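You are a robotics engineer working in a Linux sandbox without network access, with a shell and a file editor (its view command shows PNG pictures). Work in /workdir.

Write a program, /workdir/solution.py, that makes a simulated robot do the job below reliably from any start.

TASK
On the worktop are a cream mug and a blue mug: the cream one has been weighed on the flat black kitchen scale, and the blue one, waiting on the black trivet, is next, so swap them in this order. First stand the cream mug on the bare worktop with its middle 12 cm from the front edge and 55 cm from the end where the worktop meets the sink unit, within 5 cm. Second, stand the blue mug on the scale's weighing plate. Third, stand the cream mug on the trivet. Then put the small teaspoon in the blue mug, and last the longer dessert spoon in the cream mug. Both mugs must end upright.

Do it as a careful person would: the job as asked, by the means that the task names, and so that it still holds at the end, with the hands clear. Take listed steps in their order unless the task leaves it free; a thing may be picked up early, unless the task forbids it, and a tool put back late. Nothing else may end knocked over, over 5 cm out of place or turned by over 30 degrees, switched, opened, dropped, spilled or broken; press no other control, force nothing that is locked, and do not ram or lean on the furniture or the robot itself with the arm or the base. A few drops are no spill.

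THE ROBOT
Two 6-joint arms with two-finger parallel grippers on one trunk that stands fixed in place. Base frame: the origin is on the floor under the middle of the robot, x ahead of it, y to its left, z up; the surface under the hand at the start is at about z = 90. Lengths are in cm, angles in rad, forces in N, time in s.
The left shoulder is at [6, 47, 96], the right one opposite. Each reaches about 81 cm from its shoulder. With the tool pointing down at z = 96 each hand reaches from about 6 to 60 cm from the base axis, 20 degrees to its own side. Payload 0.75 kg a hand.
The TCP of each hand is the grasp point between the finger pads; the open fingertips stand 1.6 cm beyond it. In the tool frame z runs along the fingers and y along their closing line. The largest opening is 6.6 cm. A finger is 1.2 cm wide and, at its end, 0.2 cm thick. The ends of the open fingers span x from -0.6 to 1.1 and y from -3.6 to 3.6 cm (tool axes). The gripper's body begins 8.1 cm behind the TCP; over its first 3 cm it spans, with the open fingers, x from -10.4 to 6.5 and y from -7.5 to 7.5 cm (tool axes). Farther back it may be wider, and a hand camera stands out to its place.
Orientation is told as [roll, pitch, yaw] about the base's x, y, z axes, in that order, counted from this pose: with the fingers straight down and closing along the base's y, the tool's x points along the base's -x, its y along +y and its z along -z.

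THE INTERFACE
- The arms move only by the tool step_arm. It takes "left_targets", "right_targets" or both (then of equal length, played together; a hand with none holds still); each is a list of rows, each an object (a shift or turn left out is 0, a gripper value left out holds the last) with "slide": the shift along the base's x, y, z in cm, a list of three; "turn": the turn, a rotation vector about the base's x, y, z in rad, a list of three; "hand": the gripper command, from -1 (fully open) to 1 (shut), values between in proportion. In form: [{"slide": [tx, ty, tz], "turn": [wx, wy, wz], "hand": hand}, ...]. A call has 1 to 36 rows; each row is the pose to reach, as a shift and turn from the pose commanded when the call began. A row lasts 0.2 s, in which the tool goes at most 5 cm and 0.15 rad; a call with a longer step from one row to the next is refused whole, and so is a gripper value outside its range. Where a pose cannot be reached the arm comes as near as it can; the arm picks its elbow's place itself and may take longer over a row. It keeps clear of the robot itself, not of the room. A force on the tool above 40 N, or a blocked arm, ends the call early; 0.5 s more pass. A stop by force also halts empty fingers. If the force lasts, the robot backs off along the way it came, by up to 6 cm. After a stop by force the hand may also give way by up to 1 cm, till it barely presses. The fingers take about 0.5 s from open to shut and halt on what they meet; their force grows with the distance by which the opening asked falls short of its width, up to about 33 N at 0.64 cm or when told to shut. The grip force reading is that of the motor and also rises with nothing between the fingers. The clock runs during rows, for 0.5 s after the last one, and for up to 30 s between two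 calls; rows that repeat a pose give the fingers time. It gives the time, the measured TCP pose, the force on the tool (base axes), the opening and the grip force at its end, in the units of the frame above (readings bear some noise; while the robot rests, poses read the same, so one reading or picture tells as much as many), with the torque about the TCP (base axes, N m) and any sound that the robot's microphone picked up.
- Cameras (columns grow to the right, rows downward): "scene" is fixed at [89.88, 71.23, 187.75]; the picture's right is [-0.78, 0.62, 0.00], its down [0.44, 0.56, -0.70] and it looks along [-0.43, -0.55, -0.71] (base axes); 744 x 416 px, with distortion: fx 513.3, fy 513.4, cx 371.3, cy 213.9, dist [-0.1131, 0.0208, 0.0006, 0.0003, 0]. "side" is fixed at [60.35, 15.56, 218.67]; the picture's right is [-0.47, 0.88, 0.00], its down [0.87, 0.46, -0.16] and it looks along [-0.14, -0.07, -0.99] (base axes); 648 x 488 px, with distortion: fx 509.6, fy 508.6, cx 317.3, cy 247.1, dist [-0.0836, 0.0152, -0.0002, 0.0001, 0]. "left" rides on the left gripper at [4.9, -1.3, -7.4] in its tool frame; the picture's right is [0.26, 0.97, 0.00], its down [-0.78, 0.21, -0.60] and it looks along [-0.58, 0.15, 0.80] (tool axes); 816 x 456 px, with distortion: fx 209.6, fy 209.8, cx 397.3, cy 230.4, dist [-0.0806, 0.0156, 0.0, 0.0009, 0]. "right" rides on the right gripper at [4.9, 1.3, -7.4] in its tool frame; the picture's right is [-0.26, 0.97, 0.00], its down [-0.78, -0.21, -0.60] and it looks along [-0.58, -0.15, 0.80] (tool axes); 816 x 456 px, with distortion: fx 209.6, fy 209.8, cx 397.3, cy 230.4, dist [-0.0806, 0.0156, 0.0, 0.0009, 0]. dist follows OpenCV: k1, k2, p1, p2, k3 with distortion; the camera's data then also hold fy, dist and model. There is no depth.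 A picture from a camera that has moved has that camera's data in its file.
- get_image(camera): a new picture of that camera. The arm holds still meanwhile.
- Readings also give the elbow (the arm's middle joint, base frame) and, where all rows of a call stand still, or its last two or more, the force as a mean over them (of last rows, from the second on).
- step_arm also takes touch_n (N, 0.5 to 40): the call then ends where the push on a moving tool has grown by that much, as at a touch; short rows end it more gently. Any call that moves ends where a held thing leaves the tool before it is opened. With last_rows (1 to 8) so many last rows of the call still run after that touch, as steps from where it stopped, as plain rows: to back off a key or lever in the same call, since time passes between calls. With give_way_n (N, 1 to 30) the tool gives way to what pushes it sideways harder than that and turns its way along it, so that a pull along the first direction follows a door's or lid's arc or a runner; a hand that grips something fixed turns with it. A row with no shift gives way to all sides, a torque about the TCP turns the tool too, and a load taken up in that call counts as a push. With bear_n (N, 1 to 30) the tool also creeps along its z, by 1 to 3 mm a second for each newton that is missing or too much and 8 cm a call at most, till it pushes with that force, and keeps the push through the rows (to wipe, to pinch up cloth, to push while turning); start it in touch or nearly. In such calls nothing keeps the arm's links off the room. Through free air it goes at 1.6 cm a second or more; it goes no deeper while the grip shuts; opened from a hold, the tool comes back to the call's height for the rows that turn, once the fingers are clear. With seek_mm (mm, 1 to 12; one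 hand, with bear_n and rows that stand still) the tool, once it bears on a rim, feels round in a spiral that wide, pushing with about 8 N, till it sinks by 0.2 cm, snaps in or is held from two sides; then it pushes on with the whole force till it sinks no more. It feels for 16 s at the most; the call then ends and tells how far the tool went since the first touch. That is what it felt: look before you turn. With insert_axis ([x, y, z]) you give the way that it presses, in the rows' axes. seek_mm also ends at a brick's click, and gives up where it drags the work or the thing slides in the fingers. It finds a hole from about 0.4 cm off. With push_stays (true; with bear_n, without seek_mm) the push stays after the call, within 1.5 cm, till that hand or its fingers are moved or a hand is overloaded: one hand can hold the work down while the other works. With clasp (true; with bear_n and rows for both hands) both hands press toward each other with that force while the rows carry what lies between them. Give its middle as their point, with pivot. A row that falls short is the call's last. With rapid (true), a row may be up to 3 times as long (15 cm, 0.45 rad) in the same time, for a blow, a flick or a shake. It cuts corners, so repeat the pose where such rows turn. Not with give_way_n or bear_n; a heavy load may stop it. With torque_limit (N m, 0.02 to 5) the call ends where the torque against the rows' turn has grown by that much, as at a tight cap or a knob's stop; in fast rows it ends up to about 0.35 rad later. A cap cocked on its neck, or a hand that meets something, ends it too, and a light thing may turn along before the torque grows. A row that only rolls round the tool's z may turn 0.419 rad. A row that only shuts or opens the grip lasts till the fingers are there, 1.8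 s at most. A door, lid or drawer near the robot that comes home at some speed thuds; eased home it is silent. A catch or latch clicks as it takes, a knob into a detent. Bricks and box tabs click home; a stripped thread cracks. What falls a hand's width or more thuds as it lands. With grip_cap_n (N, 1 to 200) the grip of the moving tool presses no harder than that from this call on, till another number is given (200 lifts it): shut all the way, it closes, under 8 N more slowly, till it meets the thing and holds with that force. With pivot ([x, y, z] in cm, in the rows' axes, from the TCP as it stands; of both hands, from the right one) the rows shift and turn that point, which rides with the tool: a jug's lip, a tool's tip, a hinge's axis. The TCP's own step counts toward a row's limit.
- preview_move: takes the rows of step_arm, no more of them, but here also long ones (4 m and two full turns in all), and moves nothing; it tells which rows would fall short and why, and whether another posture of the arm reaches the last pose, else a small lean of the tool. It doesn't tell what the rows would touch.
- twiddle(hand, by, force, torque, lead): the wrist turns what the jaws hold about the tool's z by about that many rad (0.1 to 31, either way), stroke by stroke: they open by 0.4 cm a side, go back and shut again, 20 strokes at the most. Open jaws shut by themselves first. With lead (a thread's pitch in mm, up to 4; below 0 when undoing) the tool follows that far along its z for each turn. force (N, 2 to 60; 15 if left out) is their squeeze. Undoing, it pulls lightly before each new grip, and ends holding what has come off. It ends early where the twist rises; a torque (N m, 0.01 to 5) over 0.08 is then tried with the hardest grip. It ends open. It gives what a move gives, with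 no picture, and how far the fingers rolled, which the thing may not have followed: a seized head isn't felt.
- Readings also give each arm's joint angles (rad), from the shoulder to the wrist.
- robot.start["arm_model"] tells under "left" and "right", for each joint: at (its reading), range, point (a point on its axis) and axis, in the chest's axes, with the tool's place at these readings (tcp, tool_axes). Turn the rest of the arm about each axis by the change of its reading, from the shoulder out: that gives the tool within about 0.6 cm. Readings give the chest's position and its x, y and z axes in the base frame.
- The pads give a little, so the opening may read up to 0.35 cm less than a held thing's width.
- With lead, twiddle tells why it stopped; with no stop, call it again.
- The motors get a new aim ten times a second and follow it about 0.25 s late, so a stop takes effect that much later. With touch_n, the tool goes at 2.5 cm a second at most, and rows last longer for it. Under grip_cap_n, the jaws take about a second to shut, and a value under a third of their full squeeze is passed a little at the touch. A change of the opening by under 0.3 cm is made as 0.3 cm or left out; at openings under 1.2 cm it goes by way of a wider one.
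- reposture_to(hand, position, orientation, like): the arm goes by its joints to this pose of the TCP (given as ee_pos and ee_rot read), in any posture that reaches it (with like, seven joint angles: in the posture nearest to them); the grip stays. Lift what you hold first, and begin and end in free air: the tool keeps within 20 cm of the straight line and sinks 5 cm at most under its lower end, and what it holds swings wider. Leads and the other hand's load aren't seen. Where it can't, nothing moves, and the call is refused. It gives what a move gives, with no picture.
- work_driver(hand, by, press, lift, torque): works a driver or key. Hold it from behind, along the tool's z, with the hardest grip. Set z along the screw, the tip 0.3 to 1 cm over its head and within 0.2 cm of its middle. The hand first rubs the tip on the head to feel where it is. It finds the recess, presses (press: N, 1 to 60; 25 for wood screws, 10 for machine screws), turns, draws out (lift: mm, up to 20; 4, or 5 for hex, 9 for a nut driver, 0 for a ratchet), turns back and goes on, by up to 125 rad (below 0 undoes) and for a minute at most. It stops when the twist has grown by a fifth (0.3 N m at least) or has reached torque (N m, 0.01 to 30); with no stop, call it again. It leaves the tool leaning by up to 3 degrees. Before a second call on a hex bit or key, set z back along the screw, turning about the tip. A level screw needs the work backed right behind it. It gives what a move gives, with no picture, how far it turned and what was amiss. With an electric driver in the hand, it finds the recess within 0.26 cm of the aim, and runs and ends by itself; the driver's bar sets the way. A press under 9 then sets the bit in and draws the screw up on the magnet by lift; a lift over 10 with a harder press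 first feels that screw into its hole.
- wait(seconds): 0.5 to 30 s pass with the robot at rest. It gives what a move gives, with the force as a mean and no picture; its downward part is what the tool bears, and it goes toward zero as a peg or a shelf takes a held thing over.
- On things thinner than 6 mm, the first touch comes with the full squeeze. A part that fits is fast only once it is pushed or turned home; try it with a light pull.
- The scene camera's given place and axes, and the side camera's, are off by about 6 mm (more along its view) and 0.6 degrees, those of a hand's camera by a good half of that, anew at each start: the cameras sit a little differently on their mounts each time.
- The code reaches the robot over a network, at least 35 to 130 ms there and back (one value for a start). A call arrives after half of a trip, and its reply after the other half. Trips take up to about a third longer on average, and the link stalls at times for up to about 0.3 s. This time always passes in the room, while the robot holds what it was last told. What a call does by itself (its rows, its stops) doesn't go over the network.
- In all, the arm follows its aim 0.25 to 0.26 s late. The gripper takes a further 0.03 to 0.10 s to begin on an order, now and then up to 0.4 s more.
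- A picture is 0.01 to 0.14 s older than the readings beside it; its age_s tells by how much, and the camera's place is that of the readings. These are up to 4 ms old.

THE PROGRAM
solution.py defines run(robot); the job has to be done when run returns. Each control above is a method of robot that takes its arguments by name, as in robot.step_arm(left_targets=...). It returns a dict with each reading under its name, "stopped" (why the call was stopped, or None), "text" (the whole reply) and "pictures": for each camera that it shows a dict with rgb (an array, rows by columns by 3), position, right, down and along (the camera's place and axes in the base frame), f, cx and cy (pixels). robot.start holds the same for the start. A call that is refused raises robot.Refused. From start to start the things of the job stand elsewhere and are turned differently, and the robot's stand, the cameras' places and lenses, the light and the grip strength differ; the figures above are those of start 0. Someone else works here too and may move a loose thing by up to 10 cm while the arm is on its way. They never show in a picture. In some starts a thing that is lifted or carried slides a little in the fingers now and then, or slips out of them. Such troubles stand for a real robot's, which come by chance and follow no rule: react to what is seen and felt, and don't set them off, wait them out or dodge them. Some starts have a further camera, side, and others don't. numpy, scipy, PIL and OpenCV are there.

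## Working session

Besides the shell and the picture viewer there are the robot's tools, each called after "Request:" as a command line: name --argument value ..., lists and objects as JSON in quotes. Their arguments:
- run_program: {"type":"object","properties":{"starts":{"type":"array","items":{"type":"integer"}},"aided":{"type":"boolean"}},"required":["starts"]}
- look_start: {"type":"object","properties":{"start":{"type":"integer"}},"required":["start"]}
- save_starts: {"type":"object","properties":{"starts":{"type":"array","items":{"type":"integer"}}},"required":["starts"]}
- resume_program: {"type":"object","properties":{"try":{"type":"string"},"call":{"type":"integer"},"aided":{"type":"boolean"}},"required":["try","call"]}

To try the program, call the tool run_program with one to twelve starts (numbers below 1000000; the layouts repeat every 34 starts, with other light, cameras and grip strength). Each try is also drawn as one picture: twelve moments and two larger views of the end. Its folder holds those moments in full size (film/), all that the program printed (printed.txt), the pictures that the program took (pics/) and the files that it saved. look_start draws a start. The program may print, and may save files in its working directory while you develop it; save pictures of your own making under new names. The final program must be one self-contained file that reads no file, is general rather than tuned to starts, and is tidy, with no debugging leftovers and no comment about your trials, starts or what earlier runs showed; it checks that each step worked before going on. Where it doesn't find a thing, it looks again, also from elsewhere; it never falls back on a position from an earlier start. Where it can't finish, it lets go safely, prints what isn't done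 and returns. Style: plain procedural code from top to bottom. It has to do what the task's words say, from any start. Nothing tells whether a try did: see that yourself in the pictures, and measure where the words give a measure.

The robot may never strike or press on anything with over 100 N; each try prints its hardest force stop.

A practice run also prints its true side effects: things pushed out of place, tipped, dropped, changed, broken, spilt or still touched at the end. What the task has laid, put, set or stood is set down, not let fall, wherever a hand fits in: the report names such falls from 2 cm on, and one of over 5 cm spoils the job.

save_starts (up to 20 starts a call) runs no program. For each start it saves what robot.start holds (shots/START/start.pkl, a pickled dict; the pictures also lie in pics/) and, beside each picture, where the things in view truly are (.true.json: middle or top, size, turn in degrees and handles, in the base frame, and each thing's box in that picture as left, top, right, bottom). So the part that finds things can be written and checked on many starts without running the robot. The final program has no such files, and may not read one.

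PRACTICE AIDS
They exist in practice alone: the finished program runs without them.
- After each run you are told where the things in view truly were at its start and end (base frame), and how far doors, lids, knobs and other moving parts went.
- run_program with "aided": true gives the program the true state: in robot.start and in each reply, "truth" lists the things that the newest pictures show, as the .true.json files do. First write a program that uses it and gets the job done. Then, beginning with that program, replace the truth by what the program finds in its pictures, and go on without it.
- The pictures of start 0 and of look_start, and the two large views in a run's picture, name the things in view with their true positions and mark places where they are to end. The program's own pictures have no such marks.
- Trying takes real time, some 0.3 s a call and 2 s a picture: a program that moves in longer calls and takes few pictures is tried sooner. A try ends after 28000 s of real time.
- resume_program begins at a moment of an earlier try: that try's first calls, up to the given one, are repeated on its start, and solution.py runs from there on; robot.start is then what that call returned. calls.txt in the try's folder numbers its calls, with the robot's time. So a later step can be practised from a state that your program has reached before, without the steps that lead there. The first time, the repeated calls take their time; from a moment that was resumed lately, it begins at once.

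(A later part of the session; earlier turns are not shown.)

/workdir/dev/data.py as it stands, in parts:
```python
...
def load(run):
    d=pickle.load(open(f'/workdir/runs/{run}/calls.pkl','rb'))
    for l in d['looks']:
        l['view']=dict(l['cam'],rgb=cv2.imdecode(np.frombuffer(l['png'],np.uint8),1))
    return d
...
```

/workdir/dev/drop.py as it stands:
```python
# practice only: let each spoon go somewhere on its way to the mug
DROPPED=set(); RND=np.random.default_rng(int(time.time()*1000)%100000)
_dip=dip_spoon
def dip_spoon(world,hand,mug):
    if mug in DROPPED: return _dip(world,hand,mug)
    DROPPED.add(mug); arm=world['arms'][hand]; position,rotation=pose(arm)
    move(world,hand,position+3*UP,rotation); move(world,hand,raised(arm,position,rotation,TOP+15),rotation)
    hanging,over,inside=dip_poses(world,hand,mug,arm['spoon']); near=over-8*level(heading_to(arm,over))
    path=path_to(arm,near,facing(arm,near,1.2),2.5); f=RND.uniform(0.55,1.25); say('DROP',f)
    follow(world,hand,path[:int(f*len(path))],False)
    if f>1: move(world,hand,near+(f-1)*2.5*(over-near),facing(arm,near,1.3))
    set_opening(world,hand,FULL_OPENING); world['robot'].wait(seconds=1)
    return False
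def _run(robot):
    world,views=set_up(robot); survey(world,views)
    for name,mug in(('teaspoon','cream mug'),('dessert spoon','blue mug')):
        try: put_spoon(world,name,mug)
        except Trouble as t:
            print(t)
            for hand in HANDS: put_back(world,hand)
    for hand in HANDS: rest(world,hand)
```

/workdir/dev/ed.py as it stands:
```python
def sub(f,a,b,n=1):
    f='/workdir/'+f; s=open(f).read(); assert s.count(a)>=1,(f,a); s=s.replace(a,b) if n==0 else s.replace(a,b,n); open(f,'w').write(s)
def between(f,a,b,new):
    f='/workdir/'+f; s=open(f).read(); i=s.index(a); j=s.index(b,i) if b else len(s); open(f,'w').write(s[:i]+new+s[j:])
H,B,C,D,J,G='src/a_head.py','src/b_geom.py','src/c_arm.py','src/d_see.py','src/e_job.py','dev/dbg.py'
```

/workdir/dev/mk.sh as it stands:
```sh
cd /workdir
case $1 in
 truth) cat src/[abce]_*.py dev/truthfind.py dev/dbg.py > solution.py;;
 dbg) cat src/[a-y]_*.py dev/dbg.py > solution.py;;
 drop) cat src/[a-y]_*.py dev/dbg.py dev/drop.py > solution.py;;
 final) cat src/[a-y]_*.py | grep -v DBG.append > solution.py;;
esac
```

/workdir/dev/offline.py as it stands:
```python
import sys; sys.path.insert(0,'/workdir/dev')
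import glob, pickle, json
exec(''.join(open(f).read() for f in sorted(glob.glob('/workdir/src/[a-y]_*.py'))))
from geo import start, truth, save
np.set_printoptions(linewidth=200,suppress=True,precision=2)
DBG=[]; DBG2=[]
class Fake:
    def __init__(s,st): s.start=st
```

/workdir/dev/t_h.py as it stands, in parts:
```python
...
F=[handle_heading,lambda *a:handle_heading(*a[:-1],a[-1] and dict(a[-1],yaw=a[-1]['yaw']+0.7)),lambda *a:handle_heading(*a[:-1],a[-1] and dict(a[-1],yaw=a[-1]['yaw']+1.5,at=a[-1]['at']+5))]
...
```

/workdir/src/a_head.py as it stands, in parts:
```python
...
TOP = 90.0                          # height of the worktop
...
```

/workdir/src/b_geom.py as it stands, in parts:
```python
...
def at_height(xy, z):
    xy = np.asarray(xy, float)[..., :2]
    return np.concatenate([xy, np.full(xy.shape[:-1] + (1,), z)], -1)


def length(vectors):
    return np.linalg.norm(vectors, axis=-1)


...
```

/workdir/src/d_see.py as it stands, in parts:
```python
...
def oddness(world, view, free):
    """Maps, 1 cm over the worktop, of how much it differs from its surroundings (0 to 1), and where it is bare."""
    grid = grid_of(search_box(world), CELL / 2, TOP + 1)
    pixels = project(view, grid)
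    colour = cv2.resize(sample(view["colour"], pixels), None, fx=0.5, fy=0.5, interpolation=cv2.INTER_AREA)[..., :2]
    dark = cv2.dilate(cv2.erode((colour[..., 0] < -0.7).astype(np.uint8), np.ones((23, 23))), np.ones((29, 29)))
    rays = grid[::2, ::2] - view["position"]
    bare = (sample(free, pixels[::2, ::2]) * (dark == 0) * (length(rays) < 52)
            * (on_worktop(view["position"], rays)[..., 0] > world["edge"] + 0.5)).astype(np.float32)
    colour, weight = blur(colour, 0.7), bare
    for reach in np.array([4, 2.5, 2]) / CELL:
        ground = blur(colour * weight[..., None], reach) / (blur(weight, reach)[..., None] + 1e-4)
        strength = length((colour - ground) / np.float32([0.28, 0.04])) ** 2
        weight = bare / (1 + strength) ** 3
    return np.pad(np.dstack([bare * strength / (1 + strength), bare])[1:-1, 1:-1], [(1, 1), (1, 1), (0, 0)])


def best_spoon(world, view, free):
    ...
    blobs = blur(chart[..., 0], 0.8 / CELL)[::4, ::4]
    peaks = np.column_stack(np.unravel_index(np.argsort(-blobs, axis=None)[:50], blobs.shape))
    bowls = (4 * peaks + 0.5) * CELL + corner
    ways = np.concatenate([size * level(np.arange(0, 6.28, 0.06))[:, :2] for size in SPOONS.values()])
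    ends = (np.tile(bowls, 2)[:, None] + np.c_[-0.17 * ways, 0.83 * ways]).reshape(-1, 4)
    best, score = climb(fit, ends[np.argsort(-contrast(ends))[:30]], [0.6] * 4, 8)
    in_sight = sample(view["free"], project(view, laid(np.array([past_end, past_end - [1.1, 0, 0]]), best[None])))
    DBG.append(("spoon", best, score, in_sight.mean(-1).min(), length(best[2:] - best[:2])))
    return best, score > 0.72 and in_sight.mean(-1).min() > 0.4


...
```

```bash
cd /workdir && cat dev/t_sp4.py dev/t_sp5.py; cat src/b_geom.py
```

```text
from data import *
import offline,time,inspect
from multiprocessing import Pool
cv2.setNumThreads(1)
S=pickle.load(open('/workdir/cache/spoons2.pkl','rb'))
src=open('/workdir/src/d_see.py').read(); src=src[src.index('def oddness'):src.index('def is_spoon')]
for a,b in zip(sys.argv[2::2],sys.argv[3::2]): assert a in src,a; src=src.replace(a,b)
src=src.replace('''length(best[2:] - best[:2])))''','''length(best[2:] - best[:2]), *feat(charted,on,off,best,steps_across(view, free, laid(outline, best[None])),past_end)))''')
def feat(charted,on,off,best,ss,past_end):
    (a,ba),(b,bb)=charted(on,best[None]),charted(off,best[None]); c=(a*bb-b*ba)[0]; e=(sharpness(0.7*ss[0])*ss[1])[0]
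    return c[0:6].mean(),c[18:24].mean(),(c[6:18].mean()+c[24:36].mean())/2,e[0:4].mean(),e[10:14].mean(),(e[4:10].mean()+e[14:].mean())/2
offline.feat=feat; exec(src,offline.__dict__)
def view_of(s): return prepared({'arms':s['arms']},dict(s['view'],rgb=cv2.imdecode(np.frombuffer(s['png'],np.uint8),1)))
offline.is_spoon=lambda *a:False
def one(i):
    s=S[i]; v=view_of(s); DBG.clear(); locate_spoon(s['world'],'teaspoon',[v]); out=[]
    for _,b,sc,sight,L,*extra in DBG:
        way=b[2:]-b[:2]; row=[i,*s['tag'],0,sc,sight,L,0,0,0,length(at_height((b[:2]+b[2:])/2,TOP)-v['position']),*b,*extra]
        for n,t in s['spoons'].items():
            mid=t['at'][:2]+SPOONS[n]/2*level(t['yaw'])[:2]
            if length((b[:2]+b[2:])/2-mid)<9:
                g=b[:2]+way*0.3*(1-SPOONS[n]/L)+way/L*SPOON_GRIP
                er=at_height(g-(t['at']+SPOON_GRIP*level(t['yaw']))[:2],0)@turn(UP*t['yaw']); dy=np.degrees(wrap(np.arctan2(way[1],way[0])-t['yaw']))
                row[3]=1 if abs(dy)<10 and abs(er[1])<1.5 else 0.5; row[7:10]=[L-SPOONS[n],er[0],er[1]]
        out.append(row)
    return out
if __name__=='__main__':
    t=time.time()
    with Pool(2) as p: R=np.array(sum(p.map(one,range(len(S)),4),[]))
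    np.save(f'/tmp/sp_{sys.argv[1]}.npy',R); print(round(time.time()-t),'s',len(R))
from data import *
S=pickle.load(open('/workdir/cache/spoons2.pkl','rb'))
for k in sys.argv[1:]:
    R=np.load(f'/tmp/sp_{k}.npy'); okL=(np.minimum(abs(R[:,6]-14),abs(R[:,6]-18.9))<2)&(R[:,5]>0.4); print('==',k)
    T=R[(R[:,3]==1)&okL&(abs(R[:,7])<2)&(R[:,4]>0.3)]; F=R[(R[:,3]==0)&okL]; H=R[okL&((R[:,3]==0.5)|(R[:,3]==1)&(abs(R[:,7])>=2))]
    for lo,hi in((0,28),(28,37),(37,42),(42,60)):
        X=T[(T[:,10]>lo)&(T[:,10]<=hi)]; Y=F[(F[:,10]>lo)&(F[:,10]<=hi)]; Z=H[(H[:,10]>lo)&(H[:,10]<=hi)]
        print(lo,hi,len(X),np.percentile(X[:,4],[0,1,5,25,50]),'false',np.sort(Y[:,4])[::-1][:6],'half',np.sort(Z[:,4])[::-1][:5],'err',np.percentile(abs(X[:,7:10]),95,axis=0))
    b=lambda X:np.minimum(X[:,15],X[:,16]); e=lambda X:np.minimum(X[:,18],X[:,19]); X=T[T[:,10]<37]; Y=F[F[:,4]>0.45]
    print('bowl true',np.percentile(b(X),[0,1,5,25]),'false',np.percentile(b(Y),[25,50,75,90,100]),len(Y)); print('edge true',np.percentile(e(X),[0,1,5,25]),'false',np.percentile(e(Y),[25,50,75,90,100]))
# ---------------------------------------------------------------- geometry and cameras

def turn(vector):
    return Rotation.from_rotvec(vector).as_matrix()


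def turn_of(matrix):
    return Rotation.from_matrix(matrix).as_rotvec()


def level(angle):
    """Level unit vector(s) at this heading."""
    return np.stack([np.cos(angle), np.sin(angle), np.zeros_like(angle)], -1)


def wrap(angle):
    return (angle + np.pi) % (2 * np.pi) - np.pi


def at_height(xy, z):
    xy = np.asarray(xy, float)[..., :2]
    return np.concatenate([xy, np.full(xy.shape[:-1] + (1,), z)], -1)


def length(vectors):
    return np.linalg.norm(vectors, axis=-1)


def unit(vectors):
    return vectors / length(vectors)[..., None]


def blur(image, sigma):
    return cv2.GaussianBlur(image, (0, 0), sigma)


def sample(image, pixels):
    """Values of an image at an array of (column, row) positions."""
    grid = pixels.reshape(len(pixels), -1, 2).astype(np.float32)
    values = cv2.remap(image, grid, None, cv2.INTER_LINEAR, borderMode=cv2.BORDER_REPLICATE)
    return values.reshape(pixels.shape[:-1] + image.shape[2:])


def climb(score, guesses, spread, rounds=7, tries=150):
    """Maximise a vectorised score by a narrowing random search from some guesses. Gives the place and its score."""
    random = np.random.default_rng(0)
    best, spread = np.atleast_2d(guesses), np.array(spread, float)
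    for _ in range(rounds):
        around = np.resize(best, (tries + 8 * len(best), len(spread)))
        trials = np.r_[best, around + spread * random.standard_normal(around.shape)]
        scores = score(trials)
        best, spread = trials[np.argsort(-scores)[:len(best) // 3 + 1]], spread * 0.6
    return best[0], scores.max()


def camera_of(picture):
    u, _, vt = np.linalg.svd(np.array([picture["right"], picture["down"], picture["along"]], float))
    return {"rgb": np.ascontiguousarray(picture["rgb"], np.uint8), "axes": u @ vt,
            "position": np.array(picture["position"], float),
            "focal": np.array([picture["f"], picture.get("fy", picture["f"])], float),
            "centre": np.array([picture["cx"], picture["cy"]], float),
            "dist": np.array(picture.get("dist", np.zeros(5)), float)}


def shifted(camera, change):
    """The camera turned by change[:3] and moved by change[3:]."""
    return dict(camera, axes=camera["axes"] @ turn(change[:3]).T, position=camera["position"] + change[3:])


def project(camera, points):
    local = (points - camera["position"]) @ camera["axes"].T
    depth = np.maximum(local[..., 2], 1e-3)
    x, y = local[..., 0] / depth, local[..., 1] / depth
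    k1, k2, p1, p2, k3 = camera["dist"]
    r2 = np.minimum(x * x + y * y, 9.0)
    gain = 1 + r2 * (k1 + r2 * (k2 + r2 * k3))
    bent = np.stack([x * gain + 2 * p1 * x * y + p2 * (r2 + 2 * x * x),
                     y * gain + 2 * p2 * x * y + p1 * (r2 + 2 * y * y)], -1)
    return np.clip(bent * camera["focal"] + camera["centre"], -3000, 3000)


def in_picture(camera, pixels):
    rows, columns = camera["rgb"].shape[:2]
    return ((pixels > 1) & (pixels < [columns - 2, rows - 2])).all(-1)


def on_worktop(position, rays):
    return position[:2] + rays[..., :2] * (TOP - position[2]) / np.minimum(rays[..., 2:], -1e-3)


def grid_of(box, cell, z):
    """Middles of the cells of a level box; rows run along x and columns along y."""
    xs = np.arange(box[0] + cell / 2, box[1], cell)
    ys = np.arange(box[2] + cell / 2, box[3], cell)
    return at_height(np.stack(np.meshgrid(xs, ys, indexing="ij"), -1), z)


def gray_of(camera):
    return cv2.cvtColor(camera["rgb"], cv2.COLOR_RGB2GRAY).astype(np.float32)


# ---------------------------------------------------------------- true camera poses from the speckle

def speckle(camera, box):
    """The fine pattern of the worktop as seen from above, at unit contrast; zero out of view."""
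    pixels = project(camera, grid_of(box, CELL / 2, TOP))
    image = cv2.resize(sample(gray_of(camera), pixels), None, fx=0.5, fy=0.5, interpolation=cv2.INTER_AREA)
    fine = blur(image, 0.6) - blur(image, 2.0)
    return fine / np.sqrt(blur(fine * fine, 3) + 0.7) * in_picture(camera, pixels[::2, ::2])


def speckle_matches(camera, chart, leeway, box, spacing=3.0):
    """Patches of a picture: where its pose puts them, where the map has them, and how well they match."""
    pattern = speckle(camera, box)
    size, margin, stride = round(5.0 / CELL), round(leeway / CELL), round(spacing / CELL)
    chart = np.pad(chart, margin)[round((box[0] - AREA[0]) / CELL):, round((box[2] - AREA[2]) / CELL):]
    found = []
    for i in range(0, pattern.shape[0] - size, stride):
        for j in range(0, pattern.shape[1] - size, stride):
            patch = pattern[i:i + size, j:j + size]
            if patch.std() < 0.6 or not patch.all():
                continue
            window = chart[i:i + size + 2 * margin, j:j + size + 2 * margin]
            fit = cv2.matchTemplate(window, patch, cv2.TM_CCORR) / (patch.size * patch.std())
            _, peak, _, (column, row) = cv2.minMaxLoc(fit)
            if peak < 0.36 or min(row, column) == 0 or max(row, column) == 2 * margin:
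                continue
            near = fit[row - 1:row + 2, column - 1:column + 2]
            skew = (near[2, 0] + near[0, 2] - near[2, 2] - near[0, 0]) / 4
            bend = np.array([[2 * peak - near[0, 1] - near[2, 1], skew], [skew, 2 * peak - near[1, 0] - near[1, 2]]])
            if np.linalg.eigvalsh(bend)[0] < 0.06 * peak:
                continue
            fraction = np.linalg.solve(bend, [near[2, 1] - near[0, 1], near[1, 2] - near[1, 0]]) / 2
            seen = np.array([box[0], box[2]]) + (np.array([i, j]) + size / 2) * CELL
            found.append([*seen, *(seen + (np.array([row, column]) - margin + fraction) * CELL), peak])
    found = np.array(found).reshape(-1, 5)
    return found[:, :2], found[:, 2:4], found[:, 4]


def box_seen(camera):
    """The part of the map that is near enough to a camera for its speckle to show."""
    x, y = np.round(camera["position"][:2])
    reach = 200 if camera["position"][2] > TOP + 60 else 45
    return max(AREA[0], x - reach), min(AREA[1], x + reach), max(AREA[2], y - reach), min(AREA[3], y + reach)


def slant_noise(rays):
    """Relative uncertainty of a point on the worktop that is seen along these rays."""
    return (0.6 + 0.25 * (length(rays) / rays[:, 2]) ** 2)[:, None]


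def register(camera, chart, leeways):
    """The camera at the pose where its picture matches the map, or None."""
    random = np.random.default_rng(0)
    prior = 1 / np.repeat([0.08, 1.5], 3)
    change = np.zeros(6)
    for leeway in leeways:
        current = shifted(camera, change)
        seen, true, quality = speckle_matches(current, chart, leeway, box_seen(camera))
        if len(seen) < 6:
            return None
        rays = at_height(seen, TOP) - current["position"]
        noise, rays = slant_noise(rays), rays @ turn(change[:3])

        def miss(x):
            return (on_worktop(camera["position"] + x[3:], rays @ turn(x[:3]).T) - true) / noise

        error = miss(change)
        slope = np.stack([(miss(change + 1e-4 * v) - error) / 1e-4 for v in np.eye(6)], -1)
        triples = random.choice(len(seen), (400, 3), p=quality ** 4 / (quality ** 4).sum())
        a, b = slope[triples].reshape(-1, 6, 6) / 0.1, error[triples].reshape(-1, 6, 1) / 0.1
        steps = -np.linalg.solve(a.mT @ a + np.diag(prior ** 2), a.mT @ b + (prior ** 2 * change)[:, None])[..., 0]
        tolerance = 0.15 + 0.05 * leeway
        left = length(error + np.einsum("nij,kj->kni", slope, steps))
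        best = np.argmax(np.maximum(1 - (left / tolerance) ** 2, 0) @ quality)
        good, change = left[best] < tolerance, change + steps[best]
        for _ in range(2):
            fit = least_squares(lambda x: np.r_[miss(x)[good].ravel() / 0.05, x * prior], change, loss="soft_l1")
            change = fit.x
            good = length(miss(change)) < tolerance
    if good.sum() < max(12, 0.5 * len(good)):
        return None
    return dict(shifted(camera, change), doubt=4 * np.linalg.inv(fit.jac.T @ fit.jac))


def adjust_together(given, tools):
    """Poses of all cameras at which their views of the worktop agree and stray least from those given."""
    changes = {name: np.zeros(6) for name in given}
    for leeways in ((6, 1.6), (0.8,)):
        scene = shifted(given["scene"], changes["scene"])
        chart, pairs = speckle(scene, AREA), {}
        for name in sorted(set(given) - {"scene"}):
            camera = register(shifted(given[name], changes[name]), chart, leeways)
            if camera is None:
                continue
            changes[name] = np.r_[turn_of(camera["axes"].T @ given[name]["axes"]),
                                  camera["position"] - given[name]["position"]]
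            seen, true, _ = speckle_matches(camera, chart, 0.8, box_seen(camera), 3.0 if name in tools else 5.0)
            good = length(seen - true) < 0.35
            own = at_height(seen[good], TOP) - camera["position"]
            other = at_height(true[good], TOP) - scene["position"]
            pairs[name] = own @ turn(changes[name][:3]), other @ turn(changes["scene"][:3]), 0.03 * slant_noise(own)
        names = ["scene", *pairs]

        def misses(vector):
            trial = dict(zip(names, vector.reshape(-1, 6)))
            place = {name: given[name]["position"] + trial[name][3:] for name in names}
            size = (place["scene"][2] - TOP) / (scene["position"][2] - TOP)
            parts = []
            for name, (own, other, noise) in pairs.items():
                gap = (on_worktop(place[name], own @ turn(trial[name][:3]).T)
                       - on_worktop(place["scene"], other @ turn(trial["scene"][:3]).T))
                parts.append((gap / noise / size).ravel())
            for name, x in trial.items():
                if name in tools:
                    lever = tools[name] - given[name]["position"]
                    parts += [x[:3] / 0.05, (x[3:] + turn(x[:3]) @ lever - lever) / 0.4]
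                else:
                    parts += [x[:3] / 0.007, given[name]["axes"] @ x[3:] / [0.5, 0.5, 0.9]]
            return np.concatenate(parts)

        fit = least_squares(misses, np.concatenate([changes[name] for name in names]), loss="soft_l1", f_scale=2,
                            x_scale=np.tile(np.repeat([0.01, 1], 3), len(names)))
        changes.update(zip(names, fit.x.reshape(-1, 6)))
    return {name: shifted(given[name], changes[name]) for name in names}
```

```bash
cd /workdir/dev && ls -la /tmp/sp_*.npy; cat > t_sp6.py <<'E'
from data import *
for k in sys.argv[1:]:
    R=np.load(f'/tmp/sp_{k}.npy'); okL=(np.minimum(abs(R[:,6]-14),abs(R[:,6]-18.9))<2)&(R[:,5]>0.4); print('==',k,R.shape)
    T=R[(R[:,3]==1)&okL&(abs(R[:,7])<2)&(R[:,4]>0.3)]; F=R[(R[:,3]==0)&okL]; H=R[okL&((R[:,3]==0.5)|(R[:,3]==1)&(abs(R[:,7])>=2))]
    e=lambda X:np.minimum(X[:,18],X[:,19])
    for name,f in {'0.72':lambda X:X[:,4]>0.72,
        'd':lambda X:X[:,4]>np.interp(X[:,10],[28,36,46],[0.55,0.7,0.9]),
        'd2':lambda X:X[:,4]>np.interp(X[:,10],[28,36,46],[0.58,0.72,0.85]),
        'd+e':lambda X:(X[:,4]>np.interp(X[:,10],[28,36,46],[0.55,0.7,0.9]))&(e(X)>0.2),
        'd3+e':lambda X:(X[:,4]>np.interp(X[:,10],[28,36,46],[0.52,0.6,0.8]))&(e(X)>0.25),
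        'sum':lambda X:(X[:,4]+0.5*e(X)>np.interp(X[:,10],[28,36,46],[0.75,0.85,1.1])),
        }.items():
        print(name,[f'{f(T[(T[:,10]>lo)&(T[:,10]<=hi)]).sum()}/{((T[:,10]>lo)&(T[:,10]<=hi)).sum()} F{f(F[(F[:,10]>lo)&(F[:,10]<=hi)]).sum()} H{f(H[(H[:,10]>lo)&(H[:,10]<=hi)]).sum()}' for lo,hi in((0,28),(28,37),(37,42),(42,60))])
E
python t_sp6.py $(ls /tmp/sp_*.npy | sed 's/.*sp_//;s/.npy//')
```

```text
-rw-r--r-- 1 agent agent 343184 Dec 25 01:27 /tmp/sp_base.npy
-rw-r--r-- 1 agent agent 343184 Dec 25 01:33 /tmp/sp_red.npy
== base (2042, 21)
0.72 ['281/285 F0 H0', '407/421 F0 H1', '35/43 F0 H0', '46/54 F3 H4']
d ['285/285 F1 H0', '413/421 F4 H2', '35/43 F0 H0', '35/54 F0 H2']
d2 ['285/285 F1 H0', '410/421 F1 H1', '35/43 F0 H0', '38/54 F1 H3']
d+e ['285/285 F0 H0', '410/421 F3 H1', '35/43 F0 H0', '33/54 F0 H0']
d3+e ['285/285 F0 H0', '413/421 F3 H1', '37/43 F2 H0', '39/54 F1 H0']
sum ['284/285 F0 H0', '413/421 F2 H1', '36/43 F2 H0', '38/54 F0 H0']
== red (2042, 21)
0.72 ['283/285 F0 H0', '410/421 F0 H1', '36/44 F0 H0', '47/53 F3 H3']
d ['285/285 F0 H0', '414/421 F3 H1', '36/44 F0 H0', '37/53 F0 H2']
d2 ['285/285 F0 H0', '412/421 F1 H1', '36/44 F0 H0', '40/53 F0 H2']
d+e ['285/285 F0 H0', '411/421 F1 H1', '36/44 F0 H0', '35/53 F0 H0']
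d3+e ['285/285 F0 H0', '413/421 F1 H1', '38/44 F3 H0', '40/53 F1 H0']
sum ['285/285 F0 H0', '415/421 F1 H1', '37/44 F2 H0', '40/53 F0 H0']
```

```bash
cd /workdir && cp -r src src_bak6 && cd dev && cat > e1.py <<'E'
from ed import *
sub(D,'interpolation=cv2.INTER_AREA)[..., :2]\n    dark','interpolation=cv2.INTER_AREA)\n    dark')
sub(D,'np.float32([0.28, 0.04])','np.float32([0.28, 0.04, 0.04])')
sub(D,'''    return best, score > 0.72 and in_sight.mean(-1).min() > 0.4
''','''    needed = np.interp(length(at_height(best[:2] + best[2:], 2 * TOP) / 2 - view["position"]), [27, 35, 46], [0.55, 0.72, 0.85])
    return best, score > needed and in_sight.mean(-1).min() > 0.4
''')
sub(D,'''    needed = np.interp(length(at_height(best[:2] + best[2:], 2 * TOP) / 2 - view["position"]), [27, 35, 46], [0.55, 0.72, 0.85])
    return best, score > needed and in_sight.mean(-1).min() > 0.4
''','''    distance = length(at_height((best[:2] + best[2:]) / 2, TOP) - view["position"])
    return best, score > np.interp(distance, [27, 35, 46], [0.55, 0.72, 0.85]) and in_sight.mean(-1).min() > 0.4
''')
E
python e1.py && sh mk.sh dbg && python lint.py
```

```text
unused top []
undefined top _n
unused local truth_of {'world'}
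['text', 'fy', 'putting the teaspoon in the blue mug', 'cy', 'checking that the mugs still stand right', 'putting the dessert spoon in the cream mug', 'ij', 'chest position', 'turn', 'standing the blue mug on the scale', 'r', 'left', 'slide', 'standing the cream mug on the worktop', 'finding the things', 'standing the cream mug on the trivet', 'ok', 'point', 'down', 'along', 'clock', 'cx', 'axis', 'force', 'the place on the worktop is not free']
1620 lines
```

Request:
run_program --starts '[175,176,177,178,179,180,181,182,183,184,185,186]' --aided true

```text
start 175: the program ran to its end; ended at 365 s after 211 calls; force stops 0; side effects: none; picture: runs/031_start175/film.png
truly, at the start (base frame, cm): mug middle [54.8, 10.6, 96.5], turned -90.0 degrees; clear worktop end top [60.0, 19.0, 90.0], turned -90.0 degrees; mug middle [55.0, -7.4, 96.5], turned -90.0 degrees; kitchen scale pan top [54.8, 12.4, 91.8], turned -90.0 degrees; trivet top [55.0, -5.6, 91.8], turned -90.0 degrees; teaspoon middle [41.3, 32.4, 90.7], turned -4.0 degrees; spoon middle [36.4, -23.4, 90.9], turned 0.0 degrees
truly, at the end (base frame, cm): mug middle [54.7, -7.4, 96.5], turned -112.0 degrees; clear worktop end top [60.0, 19.0, 90.0], turned -90.0 degrees; mug middle [56.6, 10.8, 96.5], turned -44.0 degrees; kitchen scale pan top [54.8, 12.4, 91.8], turned -90.0 degrees; trivet top [55.0, -5.6, 91.8], turned -90.0 degrees; teaspoon middle [57.1, 10.4, 99.1], turned 151.0 degrees; spoon middle [57.2, -3.9, 100.0], turned -136.0 degrees
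truly, parts that move: kitchen scale tare button slides from 0 (shut) to 2 (open) mm: -0 at the start, -0 to -0 on the way, -0 at the end

start 176: the program ran to its end; ended at 389 s after 229 calls; force stops 0; side effects: none; picture: runs/031_start176/film.png
truly, at the start (base frame, cm): mug middle [49.8, -10.4, 96.5], turned -90.0 degrees; clear worktop end top [55.0, 4.0, 90.0], turned -90.0 degrees; mug middle [50.0, -28.4, 96.5], turned -90.0 degrees; kitchen scale pan top [49.8, -8.6, 91.8], turned -90.0 degrees; trivet top [50.0, -26.6, 91.8], turned -90.0 degrees; teaspoon middle [29.0, 4.8, 90.7], turned 168.0 degrees; spoon middle [29.5, -33.5, 90.9], turned 28.0 degrees; kitchen scale tare button middle [39.4, -14.1, 91.9], slid to -0.0 (shut 0.0, open 0.2); trivet middle [50.0, -26.6, 90.9], turned -90.0 degrees; kitchen scale middle [48.0, -8.6, 90.9], turned -90.0 degrees
truly, at the end (base frame, cm): mug middle [50.2, -28.1, 96.5], turned -98.0 degrees; clear worktop end top [55.0, 4.0, 90.0], turned -90.0 degrees; mug middle [50.9, -10.0, 96.5], turned -71.0 degrees; kitchen scale pan top [49.8, -8.6, 91.8], turned -90.0 degrees; trivet top [50.0, -26.6, 91.8], turned -90.0 degrees; teaspoon middle [51.8, -10.3, 99.1], turned 130.0 degrees; spoon middle [52.9, -25.3, 100.0], turned -159.0 degrees; trivet middle [50.0, -26.6, 90.9], turned -90.0 degrees; kitchen scale tare button middle [39.4, -14.1, 91.9], slid to -0.0 (shut 0.0, open 0.2)
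truly, parts that move: kitchen scale tare button slides from 0 (shut) to 2 (open) mm: -0 at the start, -0 to -0 on the way, -0 at the end; top drawer unit drawer slides from 0 (shut) to 475 (open) mm: 0 at the start, 0 to 0 on the way, 0 at the end

start 177: the program ran to its end; ended at 688 s after 442 calls; force stops 0; side effects: none; picture: runs/031_start177/film.png
truly, at the start (base frame, cm): mug middle [54.8, -8.7, 96.5], turned -90.0 degrees; clear worktop end top [60.0, 9.0, 90.0], turned -90.0 degrees; mug middle [55.0, -26.7, 96.5], turned -90.0 degrees; kitchen scale pan top [54.8, -6.9, 91.8], turned -90.0 degrees; trivet top [55.0, -24.9, 91.8], turned -90.0 degrees; teaspoon middle [33.2, 5.0, 90.7], turned 26.0 degrees; spoon middle [38.7, -45.3, 90.9], turned -131.0 degrees; kitchen scale tare button middle [44.4, -12.4, 91.9], slid to -0.0 (shut 0.0, open 0.2); trivet middle [55.0, -24.9, 90.9], turned -90.0 degrees; kitchen scale middle [53.0, -6.9, 90.9], turned -90.0 degrees
truly, at the end (base frame, cm): mug middle [54.9, -26.3, 96.5], turned -98.0 degrees; clear worktop end top [60.0, 9.0, 90.0], turned -90.0 degrees; mug middle [56.0, -8.1, 96.5], turned -53.0 degrees; kitchen scale pan top [54.8, -6.9, 91.8], turned -90.0 degrees; trivet top [55.0, -24.9, 91.8], turned -90.0 degrees; teaspoon middle [56.7, -8.4, 99.1], turned 133.0 degrees; spoon middle [45.1, -39.3, 91.7], turned -131.0 degrees; trivet middle [55.0, -24.9, 90.9], turned -90.0 degrees; kitchen scale tare button middle [44.4, -12.4, 91.9], slid to -0.0 (shut 0.0, open 0.2)
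truly, parts that move: kitchen scale tare button slides from 0 (shut) to 2 (open) mm: -0 at the start, -0 to -0 on the way, -0 at the end; top drawer unit drawer slides from 0 (shut) to 475 (open) mm: 0 at the start, 0 to 0 on the way, 0 at the end
Not done, as the dessert spoon does not get into the cream mug: putting the dessert spoon in the cream mug; checking that the mugs still stand right

start 178: the program ran to its end; ended at 248 s after 154 calls; force stops 0; side effects: none; picture: runs/031_start178/film.png
truly, at the start (base frame, cm): mug middle [59.8, -6.5, 96.5], turned -90.0 degrees; clear worktop end top [65.0, 9.0, 90.0], turned -90.0 degrees; mug middle [60.0, -24.5, 96.5], turned -90.0 degrees; kitchen scale pan top [59.8, -4.7, 91.8], turned -90.0 degrees; trivet top [60.0, -22.7, 91.8], turned -90.0 degrees; teaspoon middle [40.9, 17.9, 90.7], turned -156.0 degrees; spoon middle [41.7, -39.1, 90.9], turned -180.0 degrees; kitchen scale tare button middle [49.4, -10.2, 91.9], slid to -0.0 (shut 0.0, open 0.2); trivet middle [60.0, -22.7, 90.9], turned -90.0 degrees
truly, at the end (base frame, cm): mug middle [60.4, -24.3, 96.5], turned -96.0 degrees; clear worktop end top [65.0, 9.0, 90.0], turned -90.0 degrees; mug middle [58.8, -7.5, 96.5], turned -79.0 degrees; kitchen scale pan top [59.8, -4.7, 91.8], turned -90.0 degrees; trivet top [60.0, -22.7, 91.8], turned -90.0 degrees; teaspoon middle [60.0, -7.6, 99.0], turned 124.0 degrees; spoon middle [62.9, -21.1, 100.0], turned -156.0 degrees
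truly, parts that move: kitchen scale tare button slides from 0 (shut) to 2 (open) mm: -0 at the start, -0 to -0 on the way, -0 at the end; top drawer unit drawer slides from 0 (shut) to 475 (open) mm: 0 at the start, 0 to 0 on the way, 0 at the end

start 179: the program ran to its end; ended at 281 s after 183 calls; force stops 0; side effects: none; picture: runs/031_start179/film.png
truly, at the start (base frame, cm): mug middle [49.8, 8.3, 96.5], turned -90.0 degrees; clear worktop end top [55.0, 14.0, 90.0], turned -90.0 degrees; mug middle [50.0, -9.7, 96.5], turned -90.0 degrees; kitchen scale pan top [49.8, 10.1, 91.8], turned -90.0 degrees; trivet top [50.0, -7.9, 91.8], turned -90.0 degrees; teaspoon middle [25.9, 17.9, 90.7], turned 86.0 degrees; spoon middle [29.4, -33.1, 90.9], turned 34.0 degrees; kitchen scale tare button middle [39.4, 4.6, 91.9], slid to -0.0 (shut 0.0, open 0.2); trivet middle [50.0, -7.9, 90.9], turned -90.0 degrees; kitchen scale middle [48.0, 10.1, 90.9], turned -90.0 degrees
truly, at the end (base frame, cm): mug middle [49.7, -9.0, 96.5], turned -124.0 degrees; clear worktop end top [55.0, 14.0, 90.0], turned -90.0 degrees; mug middle [49.4, 7.3, 96.5], turned -41.0 degrees; kitchen scale pan top [49.8, 10.1, 91.8], turned -90.0 degrees; trivet top [50.0, -7.9, 91.8], turned -90.0 degrees; teaspoon middle [50.0, 6.9, 99.1], turned 137.0 degrees; spoon middle [52.9, -5.9, 100.0], turned -144.0 degrees; new carbon filter middle [63.0, -65.0, 90.3], its own corners [[45.1, -39.0, 90.4], [45.2, -91.2, 90.4], [80.9, -91.2, 90.4], [81.0, -38.9, 90.4]], 100% lying open; new grease filter middle [63.0, -65.0, 90.1], its own corners [[45.1, -39.0, 90.1], [45.2, -91.2, 90.1], [80.9, -91.2, 90.1], [80.9, -38.9, 90.1]], 100% lying open
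truly, parts that move: kitchen scale tare button slides from 0 (shut) to 2 (open) mm: -0 at the start, -0 to -0 on the way, -0 at the end

start 180: the program ran to its end; ended at 249 s after 155 calls; force stops 0; side effects: none; picture: runs/031_start180/film.png
truly, at the start (base frame, cm): mug middle [49.8, 5.8, 96.5], turned -90.0 degrees; clear worktop end top [55.0, 24.0, 90.0], turned -90.0 degrees; mug middle [50.0, -12.2, 96.5], turned -90.0 degrees; kitchen scale pan top [49.8, 7.6, 91.8], turned -90.0 degrees; trivet top [50.0, -10.4, 91.8], turned -90.0 degrees; teaspoon middle [32.5, 26.1, 90.7], turned -122.0 degrees; spoon middle [35.1, -23.5, 90.9], turned -84.0 degrees; kitchen scale tare button middle [39.4, 2.1, 91.9], slid to -0.0 (shut 0.0, open 0.2); trivet middle [50.0, -10.4, 90.9], turned -90.0 degrees; kitchen scale middle [48.0, 7.6, 90.9], turned -90.0 degrees
truly, at the end (base frame, cm): mug middle [50.1, -11.8, 96.5], turned -117.0 degrees; clear worktop end top [55.0, 24.0, 90.0], turned -90.0 degrees; mug middle [48.8, 4.6, 96.5], turned -77.0 degrees; kitchen scale pan top [49.8, 7.6, 91.8], turned -90.0 degrees; trivet top [50.0, -10.4, 91.8], turned -90.0 degrees; teaspoon middle [50.2, 4.4, 99.1], turned 132.0 degrees; spoon middle [53.1, -8.6, 100.1], turned -138.0 degrees; new carbon filter middle [63.0, -55.0, 90.3], its own corners [[45.1, -29.0, 90.4], [45.2, -81.2, 90.4], [80.9, -81.2, 90.4], [81.0, -28.9, 90.4]], 100% lying open; new grease filter middle [63.0, -55.0, 90.1], its own corners [[45.1, -29.0, 90.1], [45.2, -81.2, 90.1], [80.9, -81.2, 90.1], [80.9, -28.9, 90.1]], 100% lying open; top drawer unit drawer middle [45.7, -57.7, 77.8], slid to 0.0 (shut 0.0, open 47.5)
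truly, parts that move: kitchen scale tare button slides from 0 (shut) to 2 (open) mm: -0 at the start, -0 to -0 on the way, -0 at the end; top drawer unit drawer slides from 0 (shut) to 475 (open) mm: 0 at the start, 0 to 0 on the way, 0 at the end

start 181: the program ran to its end; ended at 320 s after 201 calls; force stops 0; side effects: none; picture: runs/031_start181/film.png
truly, at the start (base frame, cm): mug middle [49.8, 8.0, 96.5], turned -90.0 degrees; clear worktop end top [55.0, 24.0, 90.0], turned -90.0 degrees; mug middle [50.0, -10.0, 96.5], turned -90.0 degrees; kitchen scale pan top [49.8, 9.8, 91.8], turned -90.0 degrees; trivet top [50.0, -8.2, 91.8], turned -90.0 degrees; teaspoon middle [34.6, 27.7, 90.7], turned 57.0 degrees; spoon middle [30.9, -16.5, 90.9], turned 67.0 degrees; new carbon filter middle [63.0, -55.0, 90.3], its own corners [[45.1, -29.0, 90.4], [45.2, -81.2, 90.4], [80.9, -81.2, 90.4], [81.0, -28.9, 90.4]], 100% lying open; top drawer unit drawer middle [45.7, -57.7, 77.8], slid to 0.0 (shut 0.0, open 47.5); new grease filter middle [63.0, -55.0, 90.1], its own corners [[45.1, -29.0, 90.1], [45.2, -81.2, 90.1], [80.9, -81.2, 90.1], [80.9, -28.9, 90.1]], 100% lying open
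truly, at the end (base frame, cm): mug middle [49.9, -9.8, 96.5], turned -98.0 degrees; clear worktop end top [55.0, 24.0, 90.0], turned -90.0 degrees; mug middle [49.4, 6.9, 96.5], turned -66.0 degrees; kitchen scale pan top [49.8, 9.8, 91.8], turned -90.0 degrees; trivet top [50.0, -8.2, 91.8], turned -90.0 degrees; teaspoon middle [50.4, 7.0, 99.0], turned 136.0 degrees; spoon middle [52.1, -6.3, 100.1], turned -134.0 degrees; new carbon filter middle [63.0, -55.0, 90.3], its own corners [[45.1, -29.0, 90.4], [45.2, -81.2, 90.4], [80.9, -81.2, 90.4], [81.0, -28.9, 90.4]], 100% lying open; new grease filter middle [63.0, -55.0, 90.1], its own corners [[45.1, -29.0, 90.1], [45.2, -81.2, 90.1], [80.9, -81.2, 90.1], [80.9, -28.9, 90.1]], 100% lying open; top drawer unit drawer middle [45.7, -57.7, 77.8], slid to 0.0 (shut 0.0, open 47.5)
truly, parts that move: top drawer unit drawer slides from 0 (shut) to 475 (open) mm: 0 at the start, 0 to 0 on the way, 0 at the end; kitchen scale tare button slides from 0 (shut) to 2 (open) mm: -0 at the start, -0 to -0 on the way, -0 at the end

start 182: the program ran to its end; ended at 654 s after 357 calls; force stops 1, the hardest at 40 N; side effects: none; picture: runs/031_start182/film.png
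truly, at the start (base frame, cm): mug middle [59.8, -7.9, 96.5], turned -90.0 degrees; clear worktop end top [65.0, 9.0, 90.0], turned -90.0 degrees; mug middle [60.0, -25.9, 96.5], turned -90.0 degrees; kitchen scale pan top [59.8, -6.1, 91.8], turned -90.0 degrees; trivet top [60.0, -24.1, 91.8], turned -90.0 degrees; teaspoon middle [37.6, 14.5, 90.7], turned -79.0 degrees; spoon middle [38.7, -28.4, 90.9], turned 90.0 degrees; kitchen scale tare button middle [49.4, -11.6, 91.9], slid to -0.0 (shut 0.0, open 0.2); trivet middle [60.0, -24.1, 90.9], turned -90.0 degrees; kitchen scale middle [58.0, -6.1, 90.9], turned -90.0 degrees
truly, at the end (base frame, cm): mug middle [60.0, -25.3, 96.5], turned -102.0 degrees; clear worktop end top [65.0, 9.0, 90.0], turned -90.0 degrees; mug middle [60.3, -8.3, 96.5], turned -68.0 degrees; kitchen scale pan top [59.8, -6.1, 91.8], turned -90.0 degrees; trivet top [60.0, -24.1, 91.8], turned -90.0 degrees; teaspoon middle [36.5, 6.0, 90.7], turned -80.0 degrees; spoon middle [38.7, -28.4, 90.9], turned 90.0 degrees; trivet middle [60.0, -24.1, 90.9], turned -90.0 degrees
truly, parts that move: kitchen scale tare button slides from 0 (shut) to 2 (open) mm: -0 at the start, -0 to -0 on the way, -0 at the end; left pan cupboard door turns from 0 (shut) to 94 (open) degrees: 0 at the start, 0 to 0 on the way, 0 at the end
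Not done, as the teaspoon does not get into the blue mug: putting the teaspoon in the blue mug; putting the dessert spoon in the cream mug; checking that the mugs still stand right

start 183: the program ran to its end; ended at 250 s after 160 calls; force stops 0; side effects: none; picture: runs/031_start183/film.png
truly, at the start (base frame, cm): mug middle [49.8, -10.7, 96.5], turned -90.0 degrees; clear worktop end top [55.0, 4.0, 90.0], turned -90.0 degrees; mug middle [50.0, -28.7, 96.5], turned -90.0 degrees; kitchen scale pan top [49.8, -8.9, 91.8], turned -90.0 degrees; trivet top [50.0, -26.9, 91.8], turned -90.0 degrees; teaspoon middle [30.8, 9.7, 90.7], turned -170.0 degrees; spoon middle [29.6, -31.7, 90.9], turned 84.0 degrees; kitchen scale tare button middle [39.4, -14.4, 91.9], slid to -0.0 (shut 0.0, open 0.2); trivet middle [50.0, -26.9, 90.9], turned -90.0 degrees; kitchen scale middle [48.0, -8.9, 90.9], turned -90.0 degrees
truly, at the end (base frame, cm): mug middle [50.6, -28.6, 96.5], turned -92.0 degrees; clear worktop end top [55.0, 4.0, 90.0], turned -90.0 degrees; mug middle [51.4, -10.3, 96.5], turned -61.0 degrees; kitchen scale pan top [49.8, -8.9, 91.8], turned -90.0 degrees; trivet top [50.0, -26.9, 91.8], turned -90.0 degrees; teaspoon middle [52.1, -10.7, 99.1], turned 125.0 degrees; spoon middle [53.0, -25.5, 100.1], turned -153.0 degrees; trivet middle [50.0, -26.9, 90.9], turned -90.0 degrees; kitchen scale tare button middle [39.4, -14.4, 91.9], slid to -0.0 (shut 0.0, open 0.2)
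truly, parts that move: kitchen scale tare button slides from 0 (shut) to 2 (open) mm: -0 at the start, -0 to -0 on the way, -0 at the end

start 184: the program ran to its end; ended at 270 s after 166 calls; force stops 0; side effects: none; picture: runs/031_start184/film.png
truly, at the start (base frame, cm): mug middle [49.8, 4.0, 96.5], turned -90.0 degrees; clear worktop end top [55.0, 24.0, 90.0], turned -90.0 degrees; mug middle [50.0, -14.0, 96.5], turned -90.0 degrees; kitchen scale pan top [49.8, 5.8, 91.8], turned -90.0 degrees; trivet top [50.0, -12.2, 91.8], turned -90.0 degrees; teaspoon middle [25.1, 20.3, 90.7], turned 80.0 degrees; spoon middle [34.1, -23.3, 90.9], turned -68.0 degrees; kitchen scale tare button middle [39.4, 0.3, 91.9], slid to -0.0 (shut 0.0, open 0.2); trivet middle [50.0, -12.2, 90.9], turned -90.0 degrees; kitchen scale middle [48.0, 5.8, 90.9], turned -90.0 degrees
truly, at the end (base frame, cm): mug middle [50.0, -13.6, 96.5], turned -113.0 degrees; clear worktop end top [55.0, 24.0, 90.0], turned -90.0 degrees; mug middle [49.2, 3.1, 96.5], turned -71.0 degrees; kitchen scale pan top [49.8, 5.8, 91.8], turned -90.0 degrees; trivet top [50.0, -12.2, 91.8], turned -90.0 degrees; teaspoon middle [50.3, 3.2, 99.0], turned 134.0 degrees; spoon middle [52.8, -10.3, 100.1], turned -140.0 degrees; new carbon filter middle [63.0, -55.0, 90.3], its own corners [[45.1, -29.0, 90.4], [45.2, -81.2, 90.4], [80.9, -81.2, 90.4], [81.0, -28.9, 90.4]], 100% lying open; new grease filter middle [63.0, -55.0, 90.1], its own corners [[45.1, -29.0, 90.1], [45.2, -81.2, 90.1], [80.9, -81.2, 90.1], [80.9, -28.9, 90.1]], 100% lying open
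truly, parts that move: kitchen scale tare button slides from 0 (shut) to 2 (open) mm: -0 at the start, -0 to -0 on the way, -0 at the end

start 185: the program ran to its end; ended at 291 s after 186 calls; force stops 0; side effects: none; picture: runs/031_start185/film.png
truly, at the start (base frame, cm): mug middle [54.8, 9.0, 96.5], turned -90.0 degrees; clear worktop end top [60.0, 29.0, 90.0], turned -90.0 degrees; mug middle [55.0, -9.0, 96.5], turned -90.0 degrees; kitchen scale pan top [54.8, 10.8, 91.8], turned -90.0 degrees; teaspoon middle [40.6, 26.1, 90.7], turned 143.0 degrees; spoon middle [35.0, -30.2, 90.9], turned 149.0 degrees; top drawer unit drawer middle [50.7, -52.7, 77.8], slid to 0.0 (shut 0.0, open 47.5)
truly, at the end (base frame, cm): mug middle [54.7, -8.6, 96.5], turned -115.0 degrees; clear worktop end top [60.0, 29.0, 90.0], turned -90.0 degrees; mug middle [57.0, 9.4, 96.5], turned -32.0 degrees; kitchen scale pan top [54.8, 10.8, 91.8], turned -90.0 degrees; trivet top [55.0, -7.2, 91.8], turned -90.0 degrees; teaspoon middle [57.4, 8.8, 99.1], turned 143.0 degrees; spoon middle [57.4, -5.1, 100.0], turned -138.0 degrees; top drawer unit drawer middle [50.7, -52.7, 77.8], slid to 0.0 (shut 0.0, open 47.5); new carbon filter middle [68.0, -50.0, 90.3], its own corners [[50.1, -24.0, 90.4], [50.2, -76.2, 90.4], [85.9, -76.2, 90.4], [86.0, -23.9, 90.4]], 100% lying open; new grease filter middle [68.0, -50.0, 90.1], its own corners [[50.1, -24.0, 90.1], [50.2, -76.2, 90.1], [85.9, -76.2, 90.1], [85.9, -23.9, 90.1]], 100% lying open
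truly, parts that move: top drawer unit drawer slides from 0 (shut) to 475 (open) mm: 0 at the start, 0 to 0 on the way, 0 at the end; kitchen scale tare button slides from 0 (shut) to 2 (open) mm: -0 at the start, -0 to -0 on the way, -0 at the end; second drawer unit drawer slides from 0 (shut) to 475 (open) mm: 0 at the start, 0 to 0 on the way, 0 at the end

start 186: the program ran to its end; ended at 271 s after 173 calls; force stops 0; side effects: none; picture: runs/031_start186/film.png
truly, at the start (base frame, cm): mug middle [49.8, 8.1, 96.5], turned -90.0 degrees; clear worktop end top [55.0, 24.0, 90.0], turned -90.0 degrees; mug middle [50.0, -9.9, 96.5], turned -90.0 degrees; kitchen scale pan top [49.8, 9.9, 91.8], turned -90.0 degrees; trivet top [50.0, -8.1, 91.8], turned -90.0 degrees; teaspoon middle [38.1, 27.0, 90.7], turned -163.0 degrees; spoon middle [33.2, -31.1, 90.9], turned -169.0 degrees; new carbon filter middle [63.0, -55.0, 90.3], its own corners [[45.1, -29.0, 90.4], [45.2, -81.2, 90.4], [80.9, -81.2, 90.4], [81.0, -28.9, 90.4]], 100% lying open; top drawer unit drawer middle [45.7, -57.7, 77.8], slid to 0.0 (shut 0.0, open 47.5); new grease filter middle [63.0, -55.0, 90.1], its own corners [[45.1, -29.0, 90.1], [45.2, -81.2, 90.1], [80.9, -81.2, 90.1], [80.9, -28.9, 90.1]], 100% lying open
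truly, at the end (base frame, cm): mug middle [49.8, -9.1, 96.5], turned -115.0 degrees; clear worktop end top [55.0, 24.0, 90.0], turned -90.0 degrees; mug middle [48.4, 6.2, 96.5], turned -75.0 degrees; kitchen scale pan top [49.8, 9.9, 91.8], turned -90.0 degrees; trivet top [50.0, -8.1, 91.8], turned -90.0 degrees; teaspoon middle [49.7, 6.3, 99.0], turned 134.0 degrees; spoon middle [53.3, -5.0, 101.0], turned -136.0 degrees; new carbon filter middle [63.0, -55.0, 90.3], its own corners [[45.1, -29.0, 90.4], [45.2, -81.2, 90.4], [80.9, -81.2, 90.4], [81.0, -28.9, 90.4]], 100% lying open; new grease filter middle [63.0, -55.0, 90.1], its own corners [[45.1, -29.0, 90.1], [45.2, -81.2, 90.1], [80.9, -81.2, 90.1], [80.9, -28.9, 90.1]], 100% lying open; top drawer unit drawer middle [45.7, -57.7, 77.8], slid to 0.0 (shut 0.0, open 47.5)
truly, parts that move: top drawer unit drawer slides from 0 (shut) to 475 (open) mm: 0 at the start, 0 to 0 on the way, 0 at the end; kitchen scale tare button slides from 0 (shut) to 2 (open) mm: -0 at the start, -0 to -0 on the way, -0 at the end; left pan cupboard door turns from 0 (shut) to 94 (open) degrees: 0 at the start, 0 to 0 on the way, 0 at the end; second drawer unit drawer slides from 0 (shut) to 475 (open) mm: 0 at the start, 0 to 0 on the way, 0 at the end
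```

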